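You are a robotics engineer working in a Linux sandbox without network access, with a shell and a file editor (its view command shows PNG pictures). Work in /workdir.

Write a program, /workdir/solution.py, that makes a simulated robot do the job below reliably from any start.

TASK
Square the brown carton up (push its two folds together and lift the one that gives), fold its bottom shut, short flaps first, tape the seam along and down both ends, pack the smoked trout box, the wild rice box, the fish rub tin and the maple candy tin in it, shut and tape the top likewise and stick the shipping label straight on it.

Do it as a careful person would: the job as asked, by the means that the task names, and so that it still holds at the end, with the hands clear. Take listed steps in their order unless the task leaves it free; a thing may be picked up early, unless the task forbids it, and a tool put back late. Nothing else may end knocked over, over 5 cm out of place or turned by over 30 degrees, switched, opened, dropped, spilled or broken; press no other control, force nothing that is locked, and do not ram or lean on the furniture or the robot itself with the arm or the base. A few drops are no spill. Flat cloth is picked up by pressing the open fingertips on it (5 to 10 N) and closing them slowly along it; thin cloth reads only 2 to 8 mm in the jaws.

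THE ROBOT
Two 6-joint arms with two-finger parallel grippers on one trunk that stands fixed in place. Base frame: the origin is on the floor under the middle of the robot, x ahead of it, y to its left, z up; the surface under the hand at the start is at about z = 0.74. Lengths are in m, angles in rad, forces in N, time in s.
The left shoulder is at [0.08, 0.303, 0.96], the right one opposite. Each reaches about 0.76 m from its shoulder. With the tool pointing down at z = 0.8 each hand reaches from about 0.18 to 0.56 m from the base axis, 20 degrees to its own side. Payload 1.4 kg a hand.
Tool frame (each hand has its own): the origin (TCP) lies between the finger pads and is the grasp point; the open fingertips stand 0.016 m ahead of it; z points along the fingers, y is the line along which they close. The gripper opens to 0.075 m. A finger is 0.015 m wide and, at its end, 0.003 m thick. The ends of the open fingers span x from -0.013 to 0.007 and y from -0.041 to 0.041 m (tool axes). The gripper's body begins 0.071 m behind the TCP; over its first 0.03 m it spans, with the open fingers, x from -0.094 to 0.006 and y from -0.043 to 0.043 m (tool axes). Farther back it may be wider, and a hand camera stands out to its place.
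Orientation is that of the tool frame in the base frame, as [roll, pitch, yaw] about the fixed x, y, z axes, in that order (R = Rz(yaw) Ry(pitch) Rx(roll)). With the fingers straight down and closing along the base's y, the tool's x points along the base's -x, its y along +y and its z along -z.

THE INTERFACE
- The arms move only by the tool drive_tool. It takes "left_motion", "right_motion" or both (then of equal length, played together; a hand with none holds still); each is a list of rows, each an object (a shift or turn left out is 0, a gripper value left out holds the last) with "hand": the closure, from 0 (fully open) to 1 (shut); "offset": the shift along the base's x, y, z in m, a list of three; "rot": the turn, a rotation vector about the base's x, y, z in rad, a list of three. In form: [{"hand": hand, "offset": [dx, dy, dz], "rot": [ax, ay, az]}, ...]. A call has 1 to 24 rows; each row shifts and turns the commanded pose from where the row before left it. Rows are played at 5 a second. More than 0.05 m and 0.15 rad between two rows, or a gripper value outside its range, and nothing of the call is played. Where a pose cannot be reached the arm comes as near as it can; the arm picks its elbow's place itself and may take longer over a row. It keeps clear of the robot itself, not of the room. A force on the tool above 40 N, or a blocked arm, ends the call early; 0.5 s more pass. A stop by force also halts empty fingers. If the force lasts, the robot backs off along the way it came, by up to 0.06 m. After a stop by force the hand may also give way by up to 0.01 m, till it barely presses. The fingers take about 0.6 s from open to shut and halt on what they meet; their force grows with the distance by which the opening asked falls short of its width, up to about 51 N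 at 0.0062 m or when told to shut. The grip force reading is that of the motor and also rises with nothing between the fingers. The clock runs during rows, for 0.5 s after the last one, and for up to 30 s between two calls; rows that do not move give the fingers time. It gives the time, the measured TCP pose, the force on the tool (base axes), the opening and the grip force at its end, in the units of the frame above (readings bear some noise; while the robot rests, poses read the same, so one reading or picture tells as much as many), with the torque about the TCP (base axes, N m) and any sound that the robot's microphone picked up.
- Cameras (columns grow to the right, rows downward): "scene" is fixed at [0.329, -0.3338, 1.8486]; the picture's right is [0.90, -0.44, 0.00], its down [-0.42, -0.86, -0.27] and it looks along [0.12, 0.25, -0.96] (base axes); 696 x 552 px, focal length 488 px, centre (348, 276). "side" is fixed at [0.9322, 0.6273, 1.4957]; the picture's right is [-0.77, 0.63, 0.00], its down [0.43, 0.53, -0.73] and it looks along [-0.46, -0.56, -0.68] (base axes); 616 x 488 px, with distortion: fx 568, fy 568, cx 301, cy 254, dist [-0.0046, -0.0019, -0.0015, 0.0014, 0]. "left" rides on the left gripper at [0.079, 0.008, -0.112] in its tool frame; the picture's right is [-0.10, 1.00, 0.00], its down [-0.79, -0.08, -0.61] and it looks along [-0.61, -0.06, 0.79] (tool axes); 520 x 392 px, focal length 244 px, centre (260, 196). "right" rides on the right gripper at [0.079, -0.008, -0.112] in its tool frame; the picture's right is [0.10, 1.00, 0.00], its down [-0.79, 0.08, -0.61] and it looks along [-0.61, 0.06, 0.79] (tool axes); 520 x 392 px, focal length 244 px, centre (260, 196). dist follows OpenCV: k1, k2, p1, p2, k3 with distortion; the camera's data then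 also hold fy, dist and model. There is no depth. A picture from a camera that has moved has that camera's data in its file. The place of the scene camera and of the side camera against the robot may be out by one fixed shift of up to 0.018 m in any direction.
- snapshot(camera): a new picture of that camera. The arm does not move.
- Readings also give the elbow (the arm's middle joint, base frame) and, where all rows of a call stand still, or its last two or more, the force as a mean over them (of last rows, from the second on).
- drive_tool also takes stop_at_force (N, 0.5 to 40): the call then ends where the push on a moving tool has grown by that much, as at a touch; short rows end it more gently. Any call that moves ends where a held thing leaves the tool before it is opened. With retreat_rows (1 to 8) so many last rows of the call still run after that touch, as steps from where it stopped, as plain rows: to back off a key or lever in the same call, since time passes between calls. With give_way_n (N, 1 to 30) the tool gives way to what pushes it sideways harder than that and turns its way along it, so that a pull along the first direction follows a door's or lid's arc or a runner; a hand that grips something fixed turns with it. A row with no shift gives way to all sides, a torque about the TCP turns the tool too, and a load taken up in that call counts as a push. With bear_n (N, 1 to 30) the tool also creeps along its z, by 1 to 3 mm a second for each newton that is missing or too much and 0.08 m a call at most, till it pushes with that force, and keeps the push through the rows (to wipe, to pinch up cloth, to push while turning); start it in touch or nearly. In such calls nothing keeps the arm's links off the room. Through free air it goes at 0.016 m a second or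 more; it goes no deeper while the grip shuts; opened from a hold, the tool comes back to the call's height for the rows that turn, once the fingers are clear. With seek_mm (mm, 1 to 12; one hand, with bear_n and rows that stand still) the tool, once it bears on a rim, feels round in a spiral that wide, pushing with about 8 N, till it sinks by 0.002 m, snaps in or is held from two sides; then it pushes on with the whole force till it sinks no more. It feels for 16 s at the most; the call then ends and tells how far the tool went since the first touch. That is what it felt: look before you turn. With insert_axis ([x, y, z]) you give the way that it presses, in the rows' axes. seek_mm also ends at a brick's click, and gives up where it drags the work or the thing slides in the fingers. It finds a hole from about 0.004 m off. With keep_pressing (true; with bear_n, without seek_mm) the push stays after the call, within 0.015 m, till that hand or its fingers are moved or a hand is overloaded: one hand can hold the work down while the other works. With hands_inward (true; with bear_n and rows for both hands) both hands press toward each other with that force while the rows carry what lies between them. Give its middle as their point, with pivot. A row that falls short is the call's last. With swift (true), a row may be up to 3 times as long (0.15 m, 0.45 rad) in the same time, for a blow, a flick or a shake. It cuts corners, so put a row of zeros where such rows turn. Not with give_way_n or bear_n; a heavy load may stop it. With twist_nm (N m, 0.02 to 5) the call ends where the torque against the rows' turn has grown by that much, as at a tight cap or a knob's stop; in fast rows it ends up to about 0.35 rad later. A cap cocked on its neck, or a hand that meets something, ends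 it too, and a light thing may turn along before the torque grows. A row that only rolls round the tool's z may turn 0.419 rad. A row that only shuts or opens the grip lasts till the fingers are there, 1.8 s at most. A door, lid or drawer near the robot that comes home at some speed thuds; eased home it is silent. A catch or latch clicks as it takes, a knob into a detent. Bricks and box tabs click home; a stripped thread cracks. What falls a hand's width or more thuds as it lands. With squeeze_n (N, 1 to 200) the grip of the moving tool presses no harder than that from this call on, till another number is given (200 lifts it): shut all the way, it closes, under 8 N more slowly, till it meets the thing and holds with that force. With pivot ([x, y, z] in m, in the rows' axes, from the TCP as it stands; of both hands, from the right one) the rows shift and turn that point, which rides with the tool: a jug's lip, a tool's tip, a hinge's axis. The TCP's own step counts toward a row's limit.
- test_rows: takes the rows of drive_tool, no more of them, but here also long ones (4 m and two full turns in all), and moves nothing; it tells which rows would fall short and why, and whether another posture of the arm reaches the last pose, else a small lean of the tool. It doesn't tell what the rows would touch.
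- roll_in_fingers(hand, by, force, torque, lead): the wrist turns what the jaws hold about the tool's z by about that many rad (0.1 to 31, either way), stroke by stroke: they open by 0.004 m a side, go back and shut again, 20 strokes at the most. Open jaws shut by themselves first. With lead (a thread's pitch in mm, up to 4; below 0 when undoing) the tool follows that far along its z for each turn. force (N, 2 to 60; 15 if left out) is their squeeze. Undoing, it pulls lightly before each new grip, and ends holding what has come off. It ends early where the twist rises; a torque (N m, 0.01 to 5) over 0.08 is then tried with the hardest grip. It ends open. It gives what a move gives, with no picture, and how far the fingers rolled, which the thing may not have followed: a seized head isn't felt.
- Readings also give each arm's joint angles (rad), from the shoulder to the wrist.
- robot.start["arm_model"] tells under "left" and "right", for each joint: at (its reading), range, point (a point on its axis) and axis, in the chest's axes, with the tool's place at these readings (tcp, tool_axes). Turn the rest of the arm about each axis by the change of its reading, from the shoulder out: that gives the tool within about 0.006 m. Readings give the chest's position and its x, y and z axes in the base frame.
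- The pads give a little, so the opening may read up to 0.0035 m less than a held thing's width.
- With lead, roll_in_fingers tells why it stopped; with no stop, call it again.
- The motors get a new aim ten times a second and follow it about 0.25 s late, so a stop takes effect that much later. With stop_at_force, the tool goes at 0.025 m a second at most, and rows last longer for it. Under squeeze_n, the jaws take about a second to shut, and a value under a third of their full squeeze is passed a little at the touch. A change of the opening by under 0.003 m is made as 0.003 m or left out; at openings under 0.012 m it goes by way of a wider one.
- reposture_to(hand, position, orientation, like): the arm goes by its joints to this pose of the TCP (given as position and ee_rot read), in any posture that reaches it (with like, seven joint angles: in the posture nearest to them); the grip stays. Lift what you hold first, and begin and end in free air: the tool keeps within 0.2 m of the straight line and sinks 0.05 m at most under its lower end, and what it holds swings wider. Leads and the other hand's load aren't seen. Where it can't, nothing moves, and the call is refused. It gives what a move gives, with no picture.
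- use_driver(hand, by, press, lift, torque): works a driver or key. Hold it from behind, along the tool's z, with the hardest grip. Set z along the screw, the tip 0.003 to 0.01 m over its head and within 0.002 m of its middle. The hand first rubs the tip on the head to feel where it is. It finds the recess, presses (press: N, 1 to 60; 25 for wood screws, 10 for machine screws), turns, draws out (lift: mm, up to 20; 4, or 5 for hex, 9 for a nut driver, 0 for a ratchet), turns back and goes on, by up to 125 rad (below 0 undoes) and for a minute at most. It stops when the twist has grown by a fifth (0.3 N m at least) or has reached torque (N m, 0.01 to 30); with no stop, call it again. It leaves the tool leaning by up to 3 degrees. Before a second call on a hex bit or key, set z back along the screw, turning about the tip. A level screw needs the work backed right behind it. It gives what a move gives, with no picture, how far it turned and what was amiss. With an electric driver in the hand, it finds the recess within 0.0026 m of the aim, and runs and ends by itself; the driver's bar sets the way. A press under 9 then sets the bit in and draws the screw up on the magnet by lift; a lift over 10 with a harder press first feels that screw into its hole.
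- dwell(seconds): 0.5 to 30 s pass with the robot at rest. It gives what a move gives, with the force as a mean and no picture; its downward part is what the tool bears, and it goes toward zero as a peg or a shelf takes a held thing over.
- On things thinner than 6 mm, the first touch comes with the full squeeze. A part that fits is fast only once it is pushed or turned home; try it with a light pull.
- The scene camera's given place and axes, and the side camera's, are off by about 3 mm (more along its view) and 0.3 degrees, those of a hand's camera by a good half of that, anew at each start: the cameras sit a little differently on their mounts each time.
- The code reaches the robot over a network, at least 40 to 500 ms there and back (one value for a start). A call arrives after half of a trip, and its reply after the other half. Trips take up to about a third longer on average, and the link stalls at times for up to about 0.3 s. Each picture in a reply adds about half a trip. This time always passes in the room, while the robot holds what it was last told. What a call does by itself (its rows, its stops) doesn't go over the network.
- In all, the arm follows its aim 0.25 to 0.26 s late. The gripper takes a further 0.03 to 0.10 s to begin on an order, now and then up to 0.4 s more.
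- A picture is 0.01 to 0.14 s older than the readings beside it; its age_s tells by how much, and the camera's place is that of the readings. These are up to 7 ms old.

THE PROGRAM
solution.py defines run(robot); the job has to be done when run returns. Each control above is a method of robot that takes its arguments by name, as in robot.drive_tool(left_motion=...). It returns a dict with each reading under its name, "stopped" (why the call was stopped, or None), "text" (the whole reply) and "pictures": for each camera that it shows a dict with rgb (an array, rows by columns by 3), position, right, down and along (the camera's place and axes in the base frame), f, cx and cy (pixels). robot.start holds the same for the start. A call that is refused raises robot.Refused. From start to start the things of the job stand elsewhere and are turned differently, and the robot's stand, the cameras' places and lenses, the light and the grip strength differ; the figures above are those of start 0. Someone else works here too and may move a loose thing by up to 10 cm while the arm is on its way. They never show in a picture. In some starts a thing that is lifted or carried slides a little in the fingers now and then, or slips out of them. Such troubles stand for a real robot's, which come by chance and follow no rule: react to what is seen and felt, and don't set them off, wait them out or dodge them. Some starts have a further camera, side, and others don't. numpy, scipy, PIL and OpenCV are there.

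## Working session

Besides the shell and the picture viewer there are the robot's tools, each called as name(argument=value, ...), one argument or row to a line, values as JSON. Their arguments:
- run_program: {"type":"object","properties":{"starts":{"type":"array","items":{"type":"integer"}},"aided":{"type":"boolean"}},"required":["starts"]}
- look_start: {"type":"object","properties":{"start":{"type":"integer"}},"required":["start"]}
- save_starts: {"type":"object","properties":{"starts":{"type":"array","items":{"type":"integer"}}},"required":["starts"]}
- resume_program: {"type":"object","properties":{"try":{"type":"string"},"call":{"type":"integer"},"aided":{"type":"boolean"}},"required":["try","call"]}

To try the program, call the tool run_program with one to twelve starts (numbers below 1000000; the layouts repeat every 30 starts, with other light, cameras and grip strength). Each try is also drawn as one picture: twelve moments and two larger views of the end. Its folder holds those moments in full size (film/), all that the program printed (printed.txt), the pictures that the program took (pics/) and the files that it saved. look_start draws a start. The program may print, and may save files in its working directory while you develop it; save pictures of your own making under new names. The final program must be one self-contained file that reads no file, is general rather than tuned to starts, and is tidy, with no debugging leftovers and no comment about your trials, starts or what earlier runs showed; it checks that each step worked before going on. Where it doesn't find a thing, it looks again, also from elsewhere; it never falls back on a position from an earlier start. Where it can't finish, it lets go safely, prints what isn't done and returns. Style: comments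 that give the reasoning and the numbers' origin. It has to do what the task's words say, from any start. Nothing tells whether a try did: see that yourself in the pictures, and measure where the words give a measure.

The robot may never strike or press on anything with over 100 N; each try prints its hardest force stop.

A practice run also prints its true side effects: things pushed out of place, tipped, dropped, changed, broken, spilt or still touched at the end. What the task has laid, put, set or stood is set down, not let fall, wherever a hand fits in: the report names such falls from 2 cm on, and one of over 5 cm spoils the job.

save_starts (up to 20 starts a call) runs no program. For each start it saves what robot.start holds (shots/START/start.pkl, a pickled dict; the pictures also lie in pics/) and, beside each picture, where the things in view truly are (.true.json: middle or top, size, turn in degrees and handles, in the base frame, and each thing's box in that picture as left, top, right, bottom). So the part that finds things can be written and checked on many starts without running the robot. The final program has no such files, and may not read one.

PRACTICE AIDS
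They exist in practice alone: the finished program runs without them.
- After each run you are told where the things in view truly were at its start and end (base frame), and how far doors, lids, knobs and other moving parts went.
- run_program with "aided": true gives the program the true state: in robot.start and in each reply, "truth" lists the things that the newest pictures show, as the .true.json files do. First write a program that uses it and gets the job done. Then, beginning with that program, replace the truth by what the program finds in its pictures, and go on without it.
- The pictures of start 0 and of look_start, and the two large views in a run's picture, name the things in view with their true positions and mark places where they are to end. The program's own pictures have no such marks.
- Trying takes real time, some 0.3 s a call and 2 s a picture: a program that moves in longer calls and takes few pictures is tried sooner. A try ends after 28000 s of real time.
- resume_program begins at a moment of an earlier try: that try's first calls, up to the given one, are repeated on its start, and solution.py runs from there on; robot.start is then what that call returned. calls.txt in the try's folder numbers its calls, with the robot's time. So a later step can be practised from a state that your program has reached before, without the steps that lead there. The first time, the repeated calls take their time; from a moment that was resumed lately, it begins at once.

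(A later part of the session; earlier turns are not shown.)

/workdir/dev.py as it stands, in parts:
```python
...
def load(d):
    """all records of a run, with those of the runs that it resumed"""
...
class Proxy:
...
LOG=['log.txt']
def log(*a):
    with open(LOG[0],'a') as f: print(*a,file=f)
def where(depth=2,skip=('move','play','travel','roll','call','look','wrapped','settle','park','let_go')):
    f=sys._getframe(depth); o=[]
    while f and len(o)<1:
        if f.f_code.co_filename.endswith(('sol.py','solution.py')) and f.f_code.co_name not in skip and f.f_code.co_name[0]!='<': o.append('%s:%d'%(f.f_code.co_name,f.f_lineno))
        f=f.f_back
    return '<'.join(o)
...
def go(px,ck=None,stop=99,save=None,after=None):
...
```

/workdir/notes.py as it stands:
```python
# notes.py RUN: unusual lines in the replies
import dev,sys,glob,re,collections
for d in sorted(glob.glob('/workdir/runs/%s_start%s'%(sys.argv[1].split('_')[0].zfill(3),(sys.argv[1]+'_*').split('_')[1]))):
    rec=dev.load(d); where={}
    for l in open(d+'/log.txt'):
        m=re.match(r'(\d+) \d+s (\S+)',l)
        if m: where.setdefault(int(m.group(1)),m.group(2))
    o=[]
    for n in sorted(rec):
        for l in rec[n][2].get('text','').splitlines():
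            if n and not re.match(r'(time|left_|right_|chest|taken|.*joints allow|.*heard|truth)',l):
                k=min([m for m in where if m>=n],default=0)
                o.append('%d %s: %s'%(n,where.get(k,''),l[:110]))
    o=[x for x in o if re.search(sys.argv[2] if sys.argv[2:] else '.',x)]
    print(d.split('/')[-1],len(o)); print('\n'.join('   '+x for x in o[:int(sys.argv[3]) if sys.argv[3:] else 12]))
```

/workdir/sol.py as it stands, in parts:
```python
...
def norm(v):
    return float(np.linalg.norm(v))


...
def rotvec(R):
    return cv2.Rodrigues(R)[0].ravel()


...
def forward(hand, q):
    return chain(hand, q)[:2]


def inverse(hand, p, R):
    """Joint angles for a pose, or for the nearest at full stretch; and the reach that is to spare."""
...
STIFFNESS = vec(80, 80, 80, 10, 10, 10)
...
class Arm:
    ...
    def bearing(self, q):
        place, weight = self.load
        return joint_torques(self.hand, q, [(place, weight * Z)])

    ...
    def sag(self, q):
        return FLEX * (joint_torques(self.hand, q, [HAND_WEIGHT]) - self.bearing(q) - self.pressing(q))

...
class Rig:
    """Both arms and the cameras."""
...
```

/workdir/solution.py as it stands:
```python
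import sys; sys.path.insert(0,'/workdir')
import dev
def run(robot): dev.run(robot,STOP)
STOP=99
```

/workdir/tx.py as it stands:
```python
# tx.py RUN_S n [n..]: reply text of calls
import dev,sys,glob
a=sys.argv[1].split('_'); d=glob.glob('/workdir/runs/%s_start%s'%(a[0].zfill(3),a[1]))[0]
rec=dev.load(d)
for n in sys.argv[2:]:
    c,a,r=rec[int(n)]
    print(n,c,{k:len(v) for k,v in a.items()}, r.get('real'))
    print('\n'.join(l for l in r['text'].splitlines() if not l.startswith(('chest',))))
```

```bash
cd /workdir && sed -n 84,140p parts/10_geometry.py; ./py - <<'E'
import dev,numpy as np,re,glob
from sol import *
np.set_printoptions(precision=3,suppress=True,linewidth=200)
for s in(12,3,9,11,21,7):
  d='runs/096_start%d'%s; rec=dev.load(d)
  n=[int(l.split()[0]) for l in open(d+'/log.txt') if 'fetch_gun:1775' in l][0]
  for k in(n-1,n):
    r=rec[k][2]
    if 'right_position' in r: print(s,k,len(rec[k][1].get('right_motion',[])),r['right_joint angles'],r['right_position'],r['right_contact_force'],(r['stopped'] or '')[:30])
  print([l for l in open(d+'/log.txt') if 'adjust' in l][0][:150])
print(rec[0][2]['arm_model']['right'])
E
```

```text
# The chain of robot.start["arm_model"], with the upper arm upright and the rest pointing ahead
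# at zero. Its third joint is fixed, which leaves six. Each link is the one after its joint.
JOINT_AXES = (Z, Y, Y, Y, Z, X)
LINKS = (vec(0.02, 0, 0), vec(0, 0, 0.264), vec(0.245, 0, 0.06), vec(0.074, 0, 0), ZERO,
         vec(0.1663, 0, -0.044))
TOOL_AT_ZERO = frame(X, -Z)
LOWEST = vec(-2.5, -1.536, -1.536, -1.536, -1.536, -2.059)
HIGHEST = vec(2.5, 2.059, 1.483, 1.536, 1.536, 2.059)
STRETCH = 0.514  # from shoulder to wrist, with the elbow 0.2 rad short of straight
CAMERA = vec(0.087, 0, -0.122)  # in the tool frame: its housing, a ball of 0.017 m
PLATE_EDGE = 0.16  # the plate that bears the arms ends here; it spans y = +-0.45 at z = 0.85


def shoulder(hand):
    return vec(0.06, 0.3 * SIDE[hand], 0.96)


def chain(hand, q):
    """The TCP, the tool's axes, and a point and the direction of each joint's axis."""
    p, R, points, axes = shoulder(hand), np.eye(3), [], []
    for angle, axis, link in zip(q, JOINT_AXES, LINKS):
        points.append(p)
        axes.append(R @ axis)
        R = R @ spin(axis * angle)
        p = p + R @ link
    return p, R @ TOOL_AT_ZERO, np.array(points), np.array(axes)


def forward(hand, q):
    return chain(hand, q)[:2]


def inverse(hand, p, R):
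    """Joint angles for a pose, or for the nearest at full stretch; and the reach that is to spare."""
    M = R @ TOOL_AT_ZERO.T
    x, y, z = p - M @ LINKS[5] - shoulder(hand)
    azimuth = math.atan2(y, x)
    M = spin(-Z * azimuth) @ M
    pitch = math.atan2(-M[2, 0], M[0, 0])
    out = math.hypot(x, y) - LINKS[0][0] - LINKS[3][0] * math.cos(pitch)
    up = z + LINKS[3][0] * math.sin(pitch)
    upper, fore = LINKS[1][2], math.hypot(*LINKS[2])
    distance = math.hypot(out, up)
    bend = math.acos(max(-1, (min(distance, STRETCH) ** 2 - upper ** 2 - fore ** 2) / (2 * upper * fore)))
    lift = math.atan2(out, up) - math.atan2(fore * math.sin(bend), upper + fore * math.cos(bend))
    elbow = bend - math.atan2(LINKS[2][0], LINKS[2][2])
    q = vec(azimuth, lift, elbow, wrap(pitch - lift - elbow, 2 * math.pi),
            math.asin(max(-1, min(1, M[1, 0]))), math.atan2(-M[1, 2], M[1, 1]))
    return q, STRETCH - distance


def joint_torques(hand, q, forces):
    """The joints' torques from forces, given as (place in the tool's frame, force)."""
    p, R, points, axes = chain(hand, q)
    return sum((np.cross(p + R @ place - points, force) * axes).sum(1) for place, force in forces)


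12 241 7 [0.07, -0.34, 0.0, 2.377, 1.018, 1.543, -1.581] [0.2612, -0.3254, 0.9119] [0.1, 0.2, -5.7] 
12 242 24 [-0.284, -0.536, 0.0, 2.667, -0.545, 1.269, -0.492] [0.4167, -0.3737, 1.0651] [-0.6, 0.0, -2.3] stopped in row 24 (right hand)
  = adjust miss 0.31 scene 8,-13,-2 [ 0.3  0.1 -0.3 -1.7 -1.1 -0.8] [ 0.2  0.7  0.7  3.6 -2.3 -0.4]

3 227 7 [0.072, -0.278, 0.0, 2.351, 1.044, 1.592, -1.55] [0.2586, -0.3333, 0.909] [0.5, -0.5, -7.2] 
3 228 24 [-0.204, -0.442, 0.0, 2.615, -0.661, 1.365, -0.511] [0.4407, -0.3658, 1.085] [-0.4, -1.7, -1.0] 
  = adjust miss 0.27 scene -6,0,3 [ 0.3  0.9 -0.2 -3.9 -0.7 -5.5] [-0.2  1.   0.4  0.2  0.9 -0.2]

9 245 24 [-0.218, -0.538, 0.0, 2.602, -0.394, 1.225, -0.77] [0.4228, -0.3524, 1.0683] [-1.2, 0.3, -3.5] 
9 246 3 [-0.202, -0.447, 0.0, 2.608, -0.648, 1.374, -0.576] [0.4403, -0.3684, 1.0887] [-1.7, -1.6, -3.3] 
  = adjust miss 0.29 scene -3,-3,4 [-0.   0.4 -0.5 -1.6 -0.6 -1.9] [-0.   0.7  0.5  0.5  0.4  3.5]

11 266 10 [-0.134, -0.71, 0.0, 2.754, 0.545, 1.677, -1.937] [0.2802, -0.3891, 0.9101] [-0.2, -0.7, -7.9] 
11 267 22 [-0.241, -0.492, 0.0, 2.639, -0.621, 1.325, -0.473] [0.4294, -0.3689, 1.0807] [-3.4, -0.6, -4.0] 
  = adjust miss 0.36 scene 10,15,-1 [-0.3  0.8  0.1 -3.4  1.2  0.8] [ 0.6  0.6  0.3  0.6 -1.4 -2.5]

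21 234 24 [-0.195, -0.55, 0.0, 2.625, -0.428, 1.344, -0.689] [0.4196, -0.3607, 1.0671] [-1.0, -0.6, 0.0] 
21 235 2 [-0.182, -0.483, 0.0, 2.635, -0.614, 1.436, -0.581] [0.4314, -0.3703, 1.0804] [-1.2, -0.5, -2.2] 
  = adjust miss 0.30 scene 0,-9,-4 [-0.3  0.1  0.1 -0.9  0.  -2.3] [ 0.2  0.5  0.6 -1.1  0.2  3.2]

7 274 7 [0.108, -0.283, 0.0, 2.361, 1.037, 1.578, -1.564] [0.2596, -0.3235, 0.9068] [-0.9, 0.6, -6.2] 
7 275 24 [-0.206, -0.473, 0.0, 2.621, -0.625, 1.36, -0.552] [0.435, -0.3657, 1.0859] [-0.8, -1.8, -1.7] 
  = adjust miss 0.29 scene 4,1,2 [-0.8  0.8  0.3  2.7  0.7  0. ] [ 0.   1.3 -0.2  0.6  0.3  1.8]

{'at': [0.73164, 0.2255, 0.0, 1.44007, 1.47061, 1.5612, 0.72693], 'range': [[-2.58309, 3.01942], [-1.53589, 2.05949], [0.0, 0.0], [0.03491, 3.05433], [-1.53589, 1.53589], [0.03491, 3.10669], [-2.05949, 2.05949]], 'point': [[0.06, -0.3, -0.0409], [0.0749, -0.2866, 0.0], [0.0749, -0.2866, 0.0], [0.1188, -0.2472, 0.2573], [0.3045, -0.0805, 0.2939], [0.3342, -0.0538, 0.2201], [0.3047, -0.0798, 0.1846]], 'axis': [[0.0, 0.0, 1.0], [-0.6681, 0.7441, 0.0], [0.0, 0.0, 0.0], [-0.6681, 0.7441, 0.0], [-0.6681, 0.7441, 0.0], [-0.7441, -0.6681, -0.0054], [-0.0024, 0.0107, -0.9999]], 'slides': [False, False, False, False, False, False, False], 'tcp': [0.2604, -0.0786, 0.0537], 'tool_axes': [[-1.0, -0.0047, 0.0024], [-0.0047, 0.9999, 0.0107], [-0.0024, 0.0107, -0.9999]]}
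```

```bash
cd /workdir && cat t8.py | head -30; ./py tx.py 096_12 242 319 283 271 | grep -v "^left\|grasp\|elbow\|width" | cut -c1-260
```

```text
# command against reading, for every call
import dev,sys,glob
from sol import *
np.set_printoptions(precision=3,suppress=True,linewidth=200)
def leads(d):
    rec=dev.load(d); cmd={h:Arm(h,rec[0][2]).read_pose for h in SIDE}; out=[]
    for n in sorted(rec):
        c,a,r=rec[n]
        if c!='drive_tool': continue
        for h in SIDE:
            for row in a.get(h+'_motion',[]): cmd[h]=(cmd[h][0]+row['offset'],spin(row['rot'])@cmd[h][1])
        A={h:Arm(h,r) for h in SIDE}
        out.append((n,max(len(v) for v in a.values()),r['stopped'],{h:(norm(cmd[h][0]-A[h].read_pose[0]),norm(rotvec(cmd[h][1]@A[h].read_pose[1].T)),h+'_motion' in a,cmd[h][0]-A[h].read_pose[0]) for h in SIDE}))
        if r['stopped'] or 'out of reach' in r['text']: cmd={h:A[h].read_pose for h in SIDE}; out.append(None)
    return out
if __name__=='__main__':
  for d in sys.argv[1:]:
    o=leads('runs/'+d)
    for i,x in enumerate(o):
        if x and x[2] and 'blocked' in x[2]:
            for y in o[max(0,i-2):i+1]:
                if y: print(d,y[0],y[1],(y[2] or '')[:32],{h[0]:'%.3f %.2f %d %s'%v for h,v in y[3].items()})
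    first=o[:o.index(None)] if None in o else o
    print(d,'max before first stop',{h:max(('%.3f'%x[3][h][0],x[0]) for x in first if not x[2]) for h in SIDE},{h:max(('%.2f'%x[3][h][1],x[0]) for x in first if not x[2]) for h in SIDE})
242 drive_tool {'right_motion': 24} 242
time: 500.8
right_position: [0.4167, -0.3737, 1.0651]
right_ee_rot: [-1.604, 1.084, -1.581]
right_contact_force: [-0.6, 0.0, -2.3]
right_wrist_torque: [0.14, -0.17, 0.0]
right_joint angles: [-0.284, -0.536, 0.0, 2.667, -0.545, 1.269, -0.492]
right joints allow a turn about the tool's z of: [2.443, -1.396]
stops so far: 1
stopped in row 24 (right hand): the arm was blocked; the commanded pose is now the measured one
319 drive_tool {'right_motion': 7} 319
time: 664.8
right_position: [0.4098, -0.3902, 1.0666]
right_ee_rot: [-1.581, 1.079, -1.592]
right_contact_force: [1.5, 0.0, -2.8]
right_wrist_torque: [0.12, -0.14, -0.02]
right_joint angles: [-0.353, -0.548, 0.0, 2.677, -0.552, 1.23, -0.494]
right joints allow a turn about the tool's z of: [2.443, -1.396]
stops so far: 4
stopped in row 7 (right hand): the arm was blocked; the commanded pose is now the measured one
283 drive_tool {'left_motion': 5, 'right_motion': 5} 283
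time: 585.2
right_position: [0.4548, -0.2925, 1.0558]
right_ee_rot: [2.066, 1.504, 2.129]
right_contact_force: [0.0, -1.2, -2.3]
right_wrist_torque: [-0.08, -0.12, 0.08]
right_joint angles: [-0.023, -0.37, 0.0, 2.585, -0.611, 1.484, 0.056]
right joints allow a turn about the tool's z of: [1.92, -2.094]
stops so far: 2
stopped in row 5 (right hand): the arm was blocked; the commanded pose is now the measured one
271 drive_tool {'right_motion': 24} 271
time: 566.9
right_position: [0.4434, -0.3931, 1.104]
right_ee_rot: [-1.352, 0.993, -1.311]
right_contact_force: [-1.0, -0.3, -1.8]
right_wrist_torque: [0.18, 0.11, 0.06]
right_joint angles: [-0.37, -0.387, 0.0, 2.578, -0.752, 1.131, -0.51]
right joints allow a turn about the tool's z of: [2.443, -1.396]
stops so far: 1
```

```bash
cd /workdir && cat > t11.py <<'E'
# planned leads at the end of each call
import dev,sys,glob,pickle,os
from dev import *
d=sys.argv[1]; rec=dev.load(d); dev.LOG[0]='/dev/null'
px=dev.Proxy(None,rec,max(rec)); out=[]
C=Rig.call
def call(self,control,**a):
    before={h:(A.sent,) for h,A in self.arms.items()}
    r=C(self,control,**a)
    if control=='drive_tool':
        for h,A in self.arms.items():
            qc=inverse(h,*A.sent)[0]
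            if r['stopped']: q=A.read_q-A.bearing(A.read_q)/STIFFNESS*-1*0.75
            else: q=A.read_q
            rp=forward(h,q); tp=forward(h,q+A.offsets+A.sag(q))
            out.append((px.n,h,h+'_motion' in a,(r['stopped'] or ''),norm(A.sent[0]-rp[0]),norm(A.sent[0]-tp[0]-A.shift),norm(rotvec(A.sent[1]@rp[1].T)),norm(rotvec(A.sent[1]@tp[1].T)),qc-q,qc,where(2),A.sent[0]-tp[0]-A.shift))
    return r
Rig.call=call
try: dev.go(px)
except dev.Diverged: pass
pickle.dump(out,open('v/lead_%s.pkl'%d.split('/')[-1],'wb'))
E
for s in 12 3 9 11 21 7 13 8 17 24; do ./py t11.py runs/096_start$s >/dev/null & done; wait; ./py - <<'E'
import pickle,glob,numpy as np
np.set_printoptions(precision=2,suppress=True,linewidth=200)
for f in sorted(glob.glob('v/lead_096*')):
    o=pickle.load(open(f,'rb')); s=f[15:-4]
    def pr(t,x): print(s,t,x[0],x[1],'%.3f %.3f %.2f %.2f'%x[4:8],x[8],x[10],(x[11]*1e3).round())
    for x in o:
        if 'blocked' in x[3] and x[1]=='right': pr('BLOCK',x); print('   ',x[9])
    ok=[x for x in o if not x[3] and x[2] and x[1]=='right']
    pr('maxT',max(ok,key=lambda x:x[5]))
    if s=='tart12':
        for x in ok:
            if 'gun' in x[10] and x[5]>.07 or 'tape' in x[10]: pr('   ',x)
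E
```

```text
t11 maxT 519 right 0.085 0.090 0.35 0.37 [0.02 0.05 0.03 0.24 0.02 0.05] press_over:1628 [-78.  -5. -45.]
t12 BLOCK 242 right 0.044 0.075 0.17 0.29 [ 0.01 -0.02 -0.01 -0.13 -0.01 -0.03] fetch_gun:1775 [-21.   0.  72.]
    [-0.28 -0.56  1.06 -0.75  0.3  -0.53]
t12 BLOCK 283 right 0.049 0.080 0.16 0.29 [-0.   -0.03 -0.02 -0.11  0.04  0.02] lay_tape:1825 [-20.   6.  77.]
    [-0.03 -0.41  0.97 -0.8   0.13  0.08]
t12 BLOCK 316 right 0.044 0.074 0.18 0.29 [ 0.01 -0.01 -0.01 -0.14 -0.02 -0.04] fetch_gun:1775 [-20.  -2.  71.]
    [-0.35 -0.57  1.07 -0.75  0.33 -0.53]
t12 BLOCK 319 right 0.043 0.074 0.17 0.28 [-0.   -0.01 -0.02 -0.12  0.01 -0.04] use_gun:1870 [-20.  -0.  71.]
    [-0.35 -0.57  1.07 -0.75  0.35 -0.55]
t12 maxT 282 right 0.061 0.084 0.30 0.38 [ 0.03 -0.02 -0.02 -0.05  0.19  0.2 ] lay_tape:1824 [-28.  56.  56.]
t13 maxT 456 right 0.087 0.088 0.35 0.29 [0.01 0.04 0.04 0.23 0.02 0.04] press_over:1628 [-77.  -3. -43.]
t17 maxT 545 right 0.085 0.088 0.32 0.31 [0.01 0.03 0.06 0.2  0.02 0.03] press_over:1628 [-76.  -3. -45.]
t21 maxT 486 right 0.088 0.093 0.34 0.32 [0.02 0.04 0.05 0.22 0.01 0.04] press_over:1628 [-77.   0. -52.]
t24 maxT 467 right 0.085 0.089 0.33 0.35 [0.02 0.03 0.05 0.21 0.01 0.06] press_over:1628 [-76.  -0. -47.]
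t3 BLOCK 531 right 0.027 0.019 0.13 0.12 [-0.02  0.03  0.01 -0.02 -0.06 -0.08] lay_tape:1848 [ -2. -19.  -4.]
    [ 1.18  1.72 -1.14 -0.62 -1.33 -1.56]
t3 maxT 203 right 0.085 0.091 0.34 0.33 [0.02 0.03 0.06 0.21 0.02 0.05] press_over:1628 [-76.   2. -49.]
t7 maxT 157 right 0.081 0.094 0.32 0.37 [ 0.08 -0.01 -0.01 -0.05  0.28  0.08] open_folds:1375 [-9. 83. 43.]
t8 maxT 496 right 0.088 0.093 0.35 0.36 [0.03 0.04 0.06 0.19 0.01 0.07] press_over:1628 [-78.  -0. -50.]
t9 maxT 482 right 0.088 0.090 0.32 0.27 [0.03 0.03 0.07 0.17 0.   0.06] press_over:1628 [-76.   6. -48.]
```

```bash
cd /workdir && ./py - <<'E'
import pickle,glob,numpy as np,dev
np.set_printoptions(precision=2,suppress=True,linewidth=200)
o=pickle.load(open('v/lead_096_start12.pkl','rb')); rec=dev.load('runs/096_start12')
for x in o:
    if x[1]=='right' and x[0]>=241 and x[5]>.06: print(x[0],len(rec[x[0]][1].get('right_motion',[])),'B' if x[3] else ' ','%.3f %.3f %.2f %.2f'%x[4:8],x[10],(x[11]*1e3).round(),rec[x[0]][2]['right_contact_force'],'%.1f'%(rec[x[0]][2]['time']-max(r[2]['time'] for k,r in rec.items() if k<x[0] and 'time' in r[2])))
for f in sorted(glob.glob('v/lead_096*')):
    o=pickle.load(open(f,'rb')); print(f[15:-4],'%.3f'%max(x[5] for x in o if x[1]=='right' and x[2] and not x[3] and ('gun' in x[10] or 'tape:1823' in x[10] or 'tape:1825' in x[10])))
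E
./py notes.py 089 blocked 5 | cut -c1-200; grep -h adjust runs/089_start23/log.txt;  grep -h "adjust" runs/0{89,95,96}_*/log.txt | sed 's/.*\] \[/[/' | sort -u | awk '{print}' | tr -s ' ' | head -40
```

```text
242 24 B 0.044 0.075 0.17 0.29 fetch_gun:1775 [-21.   0.  72.] [-0.6, 0.0, -2.3] 6.1
243 0   0.034 0.063 0.12 0.23 lay_tape:1834 [-13.  -3.  61.] [-0.3, 0.4, -2.2] 4.9
244 1   0.040 0.069 0.14 0.25 use_gun:1864 [-14.  -3.  67.] [-0.2, 0.0, -3.5] 1.0
245 7   0.039 0.071 0.14 0.26 use_gun:1870 [-22.  -0.  67.] [-1.8, 1.8, -3.3] 2.2
271 24   0.039 0.070 0.14 0.25 fetch_gun:1775 [-22.  -0.  66.] [-1.0, -0.3, -1.8] 5.8
273 9   0.044 0.075 0.13 0.25 lay_tape:1815 [-22.   0.  71.] [2.2, -0.4, -5.3] 3.1
274 2   0.044 0.074 0.13 0.25 lay_tape:1817 [-16.  -1.  72.] [-1.2, -1.2, -4.7] 1.4
275 1   0.049 0.079 0.14 0.26 lay_tape:1818 [-19.  -1.  77.] [1.4, 1.0, -7.3] 1.0
276 1   0.045 0.076 0.15 0.26 lay_tape:1818 [-21.  -3.  73.] [1.3, -0.9, -3.7] 1.1
277 2   0.040 0.072 0.13 0.25 lay_tape:1819 [-20.  -0.  69.] [3.5, -1.2, -7.6] 1.2
278 1   0.040 0.071 0.13 0.25 lay_tape:1823 [-20.   5.  68.] [1.4, -1.6, -4.7] 1.0
279 6   0.057 0.078 0.30 0.37 lay_tape:1824 [-29.  56.  46.] [3.1, -7.6, -2.0] 2.0
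280 5   0.044 0.075 0.14 0.27 lay_tape:1825 [-19.   5.  72.] [0.7, -0.3, -4.8] 1.9
281 2   0.050 0.081 0.15 0.27 lay_tape:1823 [-20.   4.  78.] [0.1, -1.1, -6.0] 1.3
282 6   0.061 0.084 0.30 0.38 lay_tape:1824 [-28.  56.  56.] [1.8, -9.5, -6.7] 2.0
283 5 B 0.049 0.080 0.16 0.29 lay_tape:1825 [-20.   6.  77.] [0.0, -1.2, -2.3] 2.3
284 0   0.033 0.062 0.11 0.23 lay_tape:1834 [-11.  -1.  61.] [-0.1, -0.2, -3.0] 4.9
285 1   0.041 0.069 0.14 0.25 use_gun:1864 [-11.  -1.  69.] [0.3, 0.1, -2.8] 1.0
286 7   0.043 0.073 0.17 0.29 use_gun:1870 [-19.  -3.  71.] [-2.1, 1.3, -2.1] 2.3
316 24 B 0.044 0.074 0.18 0.29 fetch_gun:1775 [-20.  -2.  71.] [-0.6, -0.2, -1.8] 6.1
317 0   0.034 0.062 0.12 0.23 lay_tape:1834 [-13.  -3.  61.] [-0.5, -0.1, -2.7] 5.1
318 1   0.041 0.069 0.14 0.26 use_gun:1864 [-13.  -3.  68.] [-0.1, -0.3, -3.2] 1.1
319 7 B 0.043 0.074 0.17 0.28 use_gun:1870 [-20.  -0.  71.] [1.5, 0.0, -2.8] 2.7
t11 0.070
t12 0.081
t13 0.072
t17 0.065
t21 0.057
t24 0.055
t3 0.065
t7 0.064
t8 0.053
t9 0.068
089_start0 0

089_start10 0

089_start12 0

089_start14 0

089_start16 0

089_start19 0

089_start2 0

089_start21 0

089_start22 0

089_start23 1
   235 lay_tape:1721: stopped in row 2 (right hand): the arm was blocked; the commanded pose is now the measured one
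089_start5 0

089_start9 0

  = adjust miss 0.34 scene -7,-2,-6 [-0.2  0.6  0.1 -2.9  1.6 -0.8] [ 0.6  0.8  0.4  3.2 -1.2 -1.7]
[ 0. 0.6 0.4 0.4 1.1 -0.1]
[ 0. 1.1 0. -1.8 0.6 5.2]
[ 0. 1.1 -0.3 2. 0.7 1.9]
[ 0. 1.3 -0.2 0.6 0.3 1.8]
[ 0.1 0.5 0.1 -0.4 0.3 -1.3]
[ 0.1 0.8 0.7 -1.6 0.1 3.1]
[ 0.2 0.5 0.4 4.1 -2.3 -0.4]
[ 0.2 0.5 0.6 -1.1 0.2 3.2]
[ 0.2 0.7 0.7 3.6 -2.3 -0.4]
[ 0.2 0.7 0.8 -1.5 0.2 3.2]
[ 0.2 1.4 0.1 0.5 -0.2 -4.4]
[ 0.3 0.4 0.4 4.1 -2.3 -0.4]
[ 0.3 0.8 0.2 -0.4 -1.2 2.4]
[ 0.4 0.5 0.3 0.6 -1.4 -2.5]
[ 0.4 0.9 0.4 -0.5 -2.2 -0.1]
[ 0.5 0.2 0.8 -0.2 -1. 0.9]
[ 0.5 0.6 -0.3 -3.3 -2.2 -3.7]
[ 0.5 0.7 -0. -1.5 -1.4 1.2]
[ 0.5 0.8 -0.4 -0.1 -1.8 1.2]
[ 0.6 0.6 0.3 0.6 -1.4 -2.5]
[ 0.6 0.8 0.4 3.2 -1.2 -1.7]
[ 0.6 1.2 0.2 1. -1. 3.2]
[-0. 0.7 0.5 0.5 0.4 3.5]
[-0. 0.9 0.5 0.4 0.4 3.5]
[-0. 0.9 0.9 0.6 0.6 0.9]
[-0.1 0.5 0.4 0. 0.4 2.4]
[-0.1 0.7 0.5 0.5 0.4 3.5]
[-0.1 0.7 0.6 -3.9 0.5 -2.4]
[-0.1 0.9 0.6 1. 0.6 1. ]
[-0.1 1.1 -0.4 0.6 0.2 1.6]
[-0.1 1.2 0.1 1.5 0.6 1.8]
[-0.1 1.2 0.2 -2.1 0.8 0.5]
[-0.2 0.8 0.3 -2.6 0.4 -2.3]
[-0.2 0.9 0.4 0.3 0.9 -0.2]
[-0.2 1. 0.4 0.2 0.9 -0.2]
[-0.4 1.2 0.2 1.5 1.3 -2.5]
```

```bash
cd /workdir && ls && wc -l parts/*
```

```text
__pycache__
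ba.py
ba2.py
ba3.py
ba4.py
ba5.py
calfit.py
cam.py
cap.py
cl.py
core.py
crop.py
dev.py
devsol.py
dry.py
dv.py
e1.py
e2.py
e3.py
ed.py
fl.py
fm.py
gn.py
hue.py
l
l.txt
lab1.py
lab2.py
last
ld.py
ld2.py
lead.py
lg
lib.py
ll
mk
mont.py
moved.py
notes.py
old
parts
pic.py
pics
pk.py
pk2.py
pth.py
py
r.txt
resume
rp.py
runs
shots
sol.py
solution.py
st
st.py
start0
t1.py
t10.py
t11.py
t2.py
t3.py
t4.py
t5.py
t6.py
t7.py
t8.py
t9.py
tp.py
truth0.pkl
tst.py
tv.py
tv2.py
tx.py
v
views.py
vis.py
vs.py
wf.py
    15 parts/00_head.py
   140 parts/10_geometry.py
   288 parts/20_motion.py
   154 parts/30_calibration.py
   246 parts/40_vision.py
    84 parts/45_carton_vision.py
   214 parts/50_room.py
   189 parts/60_clear.py
   125 parts/70_erect.py
   269 parts/75_flaps.py
   203 parts/80_tape.py
   103 parts/85_pack.py
   114 parts/88_label.py
    37 parts/90_run.py
  2181 total
```

```bash
cd /workdir && cat parts/60_clear*
```

```text
# ---------------------------------------------------------------- making room

def survey(rig):
    """Calibrate, and find the things of the job and the free parts of the table."""
    views = calibrate(rig)
    view = rig.look()
    flat = find(rig, "carton", spot_flat, "left", [FLAT_AT.p], view)
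    gun = find(rig, "tape gun", spot_gun, "right", view=view)
    label = find(rig, "shipping label", spot_label, "right", view=view)
    goods = {good: find(rig, good.name, lambda v: spot_good(v, good, gun), "left", view=view) for good in GOODS}
    return Bench(views, flat, gun, label, goods)


def take_gun(rig, bench, taping, goal=None):
    """Grip the gun and lift it. With a goal, in a way that can also lay it there."""
    arm = rig.right
    for _ in range(6):
        rig.park("right")
        bench.gun = find(rig, "tape gun", spot_gun, "right", [bench.gun.p])
        if taping and not lies_at(bench.gun, bench.stand):
            move_gun(rig, bench, bench.stand)
        margins = {pitch: min(0.15, *(arm.margin(*gun_hold(at, taping, pitch)) for at in (bench.gun, goal or bench.gun)))
                   for pitch in range(12, 41, 4)}
        pitch = max(margins, key=margins.get)
        if margins[pitch] < -0.05:
            raise Failed("the tape gun is out of reach")
        p, R = gun_hold(bench.gun, taping, pitch)
        rig.travel(right=arm.swing(arm.raised(p + Z * 0.17, R, closure(0.055))) + [arm.raised(p + Z * 0.07, R)])
        rig.settle("right")
        if still_there(rig, GUN_SHAPE, bench.gun, "right") and rig.reach(right=Way(p, R)):
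            rig.move(right=Way(grip=1))
            if has_gun(rig):
                arm.carry(at_height(bench.gun.p, GUN_AXIS) + turn(Z, bench.gun.heading) @ GUN_MASS, GUN_WEIGHT)
                arm.origin = (p, R)
                rig.move(right=[arm.raised(p + Z * 0.04, R), arm.raised(p + Z * 0.14, R)], step=0.02)
                if has_gun(rig):
                    return pitch
            let_go(rig, "right", 0.055)
        rig.move(right=arm.rise(0.95))
    raise Failed("the tape gun could not be taken")


def has_gun(rig):
    return 0.017 < rig.right.opening < 0.028  # its handle is 0.024 wide, and the pads give


def let_go(rig, hand, opening):
    """Take the weight off the arm first, or it would spring up as the fingers open."""
    arm = rig.arms[hand]
    arm.load, arm.contact, arm.origin = (ZERO, 0.0), FINGERTIPS, None
    rig.move(**{hand: Way(push=ZERO)})
    rig.move(**{hand: Way(grip=closure(opening))})


def set_down(rig, hand, p, R, opening, over=0.14):
    """Bring what the hand holds over the pose p, R, lower it there, let go and withdraw."""
    arm = rig.arms[hand]
    rig.move(**{hand: [arm.raised(p + Z * over, R), arm.raised(p + Z * 0.03, R)]})
    rig.settle(hand)
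    rig.move(**{hand: Way(p - Z * 0.002, R)}, step=0.012)
    let_go(rig, hand, opening)
    rig.move(**{hand: [arm.raised(p + Z * 0.05, R), arm.raised(p + Z * 0.17, R)]})


def lies_at(place, goal):
    return norm(place.p - goal.p) < 0.02 and abs(wrap(place.heading - goal.heading)) < 8


def move_gun(rig, bench, goal):
    for _ in range(3):
        pitch = take_gun(rig, bench, False, goal)
        set_down(rig, "right", *gun_hold(goal, False, pitch), 0.055)
        rig.park("right")
        bench.gun = find(rig, "tape gun", spot_gun, "right", [goal.p])
        if lies_at(bench.gun, goal):
            return
    raise Failed("the tape gun could not be laid in its place")


def lay_gun_ready(rig, bench):
    bench.stand = bench.gun_stand(rig.right)
    move_gun(rig, bench, bench.stand)


def look_at_goods(rig, bench):
    rig.park(*SIDE)
    view = rig.look()
    for good, last in bench.goods.items():
        bench.goods[good] = find(rig, good.name, lambda v: spot_good(v, good, bench.gun), "left", [last.p], view)


def take_good(rig, bench, good, hold):
    """Grip the good where it was last seen and lift it; say whether that worked."""
    arm, place = rig.left, bench.goods[good]
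    p, R = tool_on(good, place, hold)
    over = p - R[:, 2] * 0.05 + Z * 0.03
    rig.travel(left=arm.swing(arm.raised(at_height(over, 0.95), R, 0)) + [arm.raised(over, R)])
    rig.settle("left")
    if (still_there(rig, shape_of(good), place, "left")
            and rig.reach(left=[arm.raised(p - R[:, 2] * 0.02 + Z * 0.015, R), Way(p, R)])):
        rig.move(left=Way(grip=1))
        if has_good(rig, good):
            arm.carry(place.p, 1.0)  # each weighs about 4 oz
            arm.origin = (p, R)
            rig.move(left=[arm.raised(over, R), arm.raised(at_height(over, 0.88), R)], step=0.02)
            if has_good(rig, good):
                return True
        let_go(rig, "left", 0.075)
    rig.move(left=arm.rise(0.95))
    return False


def has_good(rig, good):
    return -0.006 < rig.left.opening - good.width < 0.003


def set_goods_aside(rig, bench, keep_out):
    """Move each good that is in the way, or that cannot be packed from where it lies."""
    for _ in range(14):
        look_at_goods(rig, bench)
        awkward = [good for good, place in bench.goods.items()
                   if room(keep_out, place.p, place.heading, discs_of(good)) < -0.005
                   or not best_hold(rig.left, bench, good, place, True)]
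        if not awkward:
            return
        # The nearest first: a steep hand reaching past them would touch them with its camera.
        awkward.sort(key=lambda good: norm(bench.goods[good].p - shoulder("left")))
        holds = [(good, best_hold(rig.left, bench, good, bench.goods[good], False)) for good in awkward]
        good, hold = next((pair for pair in holds if pair[1]), holds[0])
        if not hold:
            raise Failed(f"the {good.name} is out of reach")
        goal = spot_for(rig.left, bench, good, hold, keep_out)
        if take_good(rig, bench, good, hold):
            set_down(rig, "left", *tool_on(good, goal, hold._replace(yaw=0)), 0.075, over=0.1)
            bench.goods[good] = goal
    raise Failed("the goods could not be set aside")


def clear_table(rig, bench):
    set_goods_aside(rig, bench, np.minimum(gaps_to(footprint(bench.flat_sweep())) - 0.01, GRID[..., 1] - GOODS_FROM_Y))


def at_edges(rig, middle, heading, half, forward_by, up=0.0, push=0.0):
    """Both hands' shut fingers upright at opposite edges. Their tips stay just off the table."""
    ways = {}
    for hand, side in SIDE.items():
        out = ahead(heading + 90) * side
        p = middle + ahead(heading) * forward_by + out * half + Z * (0.004 + up)
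        R = down(heading, 0, -8 * side)
        R = rig.arms[hand].leaned(tip_at(p, R), R)
        ways[hand] = Way(tip_at(p, R, 0.002), R, 1, -out * push)
    return ways


def together(*steps):
    return {hand: [ways[hand] for ways in steps] for hand in SIDE}


def slide_flat(rig, start, end, hands):
    """Clamp the flat carton between the fingertips, too lightly to open it, and slide it."""
    half, change = half_between_hands(start, hands) + 0.003, wrap(end.heading - start.heading)
    # The hands' cameras point at the robot, so the fingers keep 0.3 m from it as far as they can.
    nearest = min(start.p[0] - half * abs(ahead(hands)[1]), end.p[0] - half * abs(ahead(hands + change)[1]))
    forward_by = np.clip(0.3 - nearest, 0, 0.08)

    def fingers(f, gap=0.0, up=0.0, push=0.0):
        return at_edges(rig, start.p + (end.p - start.p) * f, hands + change * f, half + gap, forward_by, up, push)

    above = fingers(0, 0.015, 0.15)
    rig.travel(**{hand: rig.arms[hand].swing(above[hand]) for hand in SIDE})
    rig.move(**fingers(0, 0.015, 0.015))
    rig.settle(*SIDE)
    if still_there(rig, FLAT_SHAPE, start):
        rig.move(**together(fingers(0, 0.012), fingers(0), fingers(0, push=2), fingers(0, push=4)), step=0.005)
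        rig.move(**together(*(fingers(f, push=4) for f in np.linspace(0, 1, 7)[1:])), step=0.012, swivel=0.06)
        rig.move(**together(fingers(1), fingers(1, 0.012, 0.01)), step=0.01)
    rig.travel(**{hand: arm.rise(0.92) for hand, arm in rig.arms.items()})


def place_flat(rig, bench):
    for _ in range(7):
        rig.park(*SIDE)
        bench.flat = find(rig, "carton", spot_flat, "left", [bench.flat.p])
        if norm(bench.flat.p - FLAT_AT.p) < 0.02 and abs(bench.flat.heading) < 5:
            return
        slide_flat(rig, *bench.flat_moves()[0])
    raise Failed("the flat carton could not be slid into place")
```

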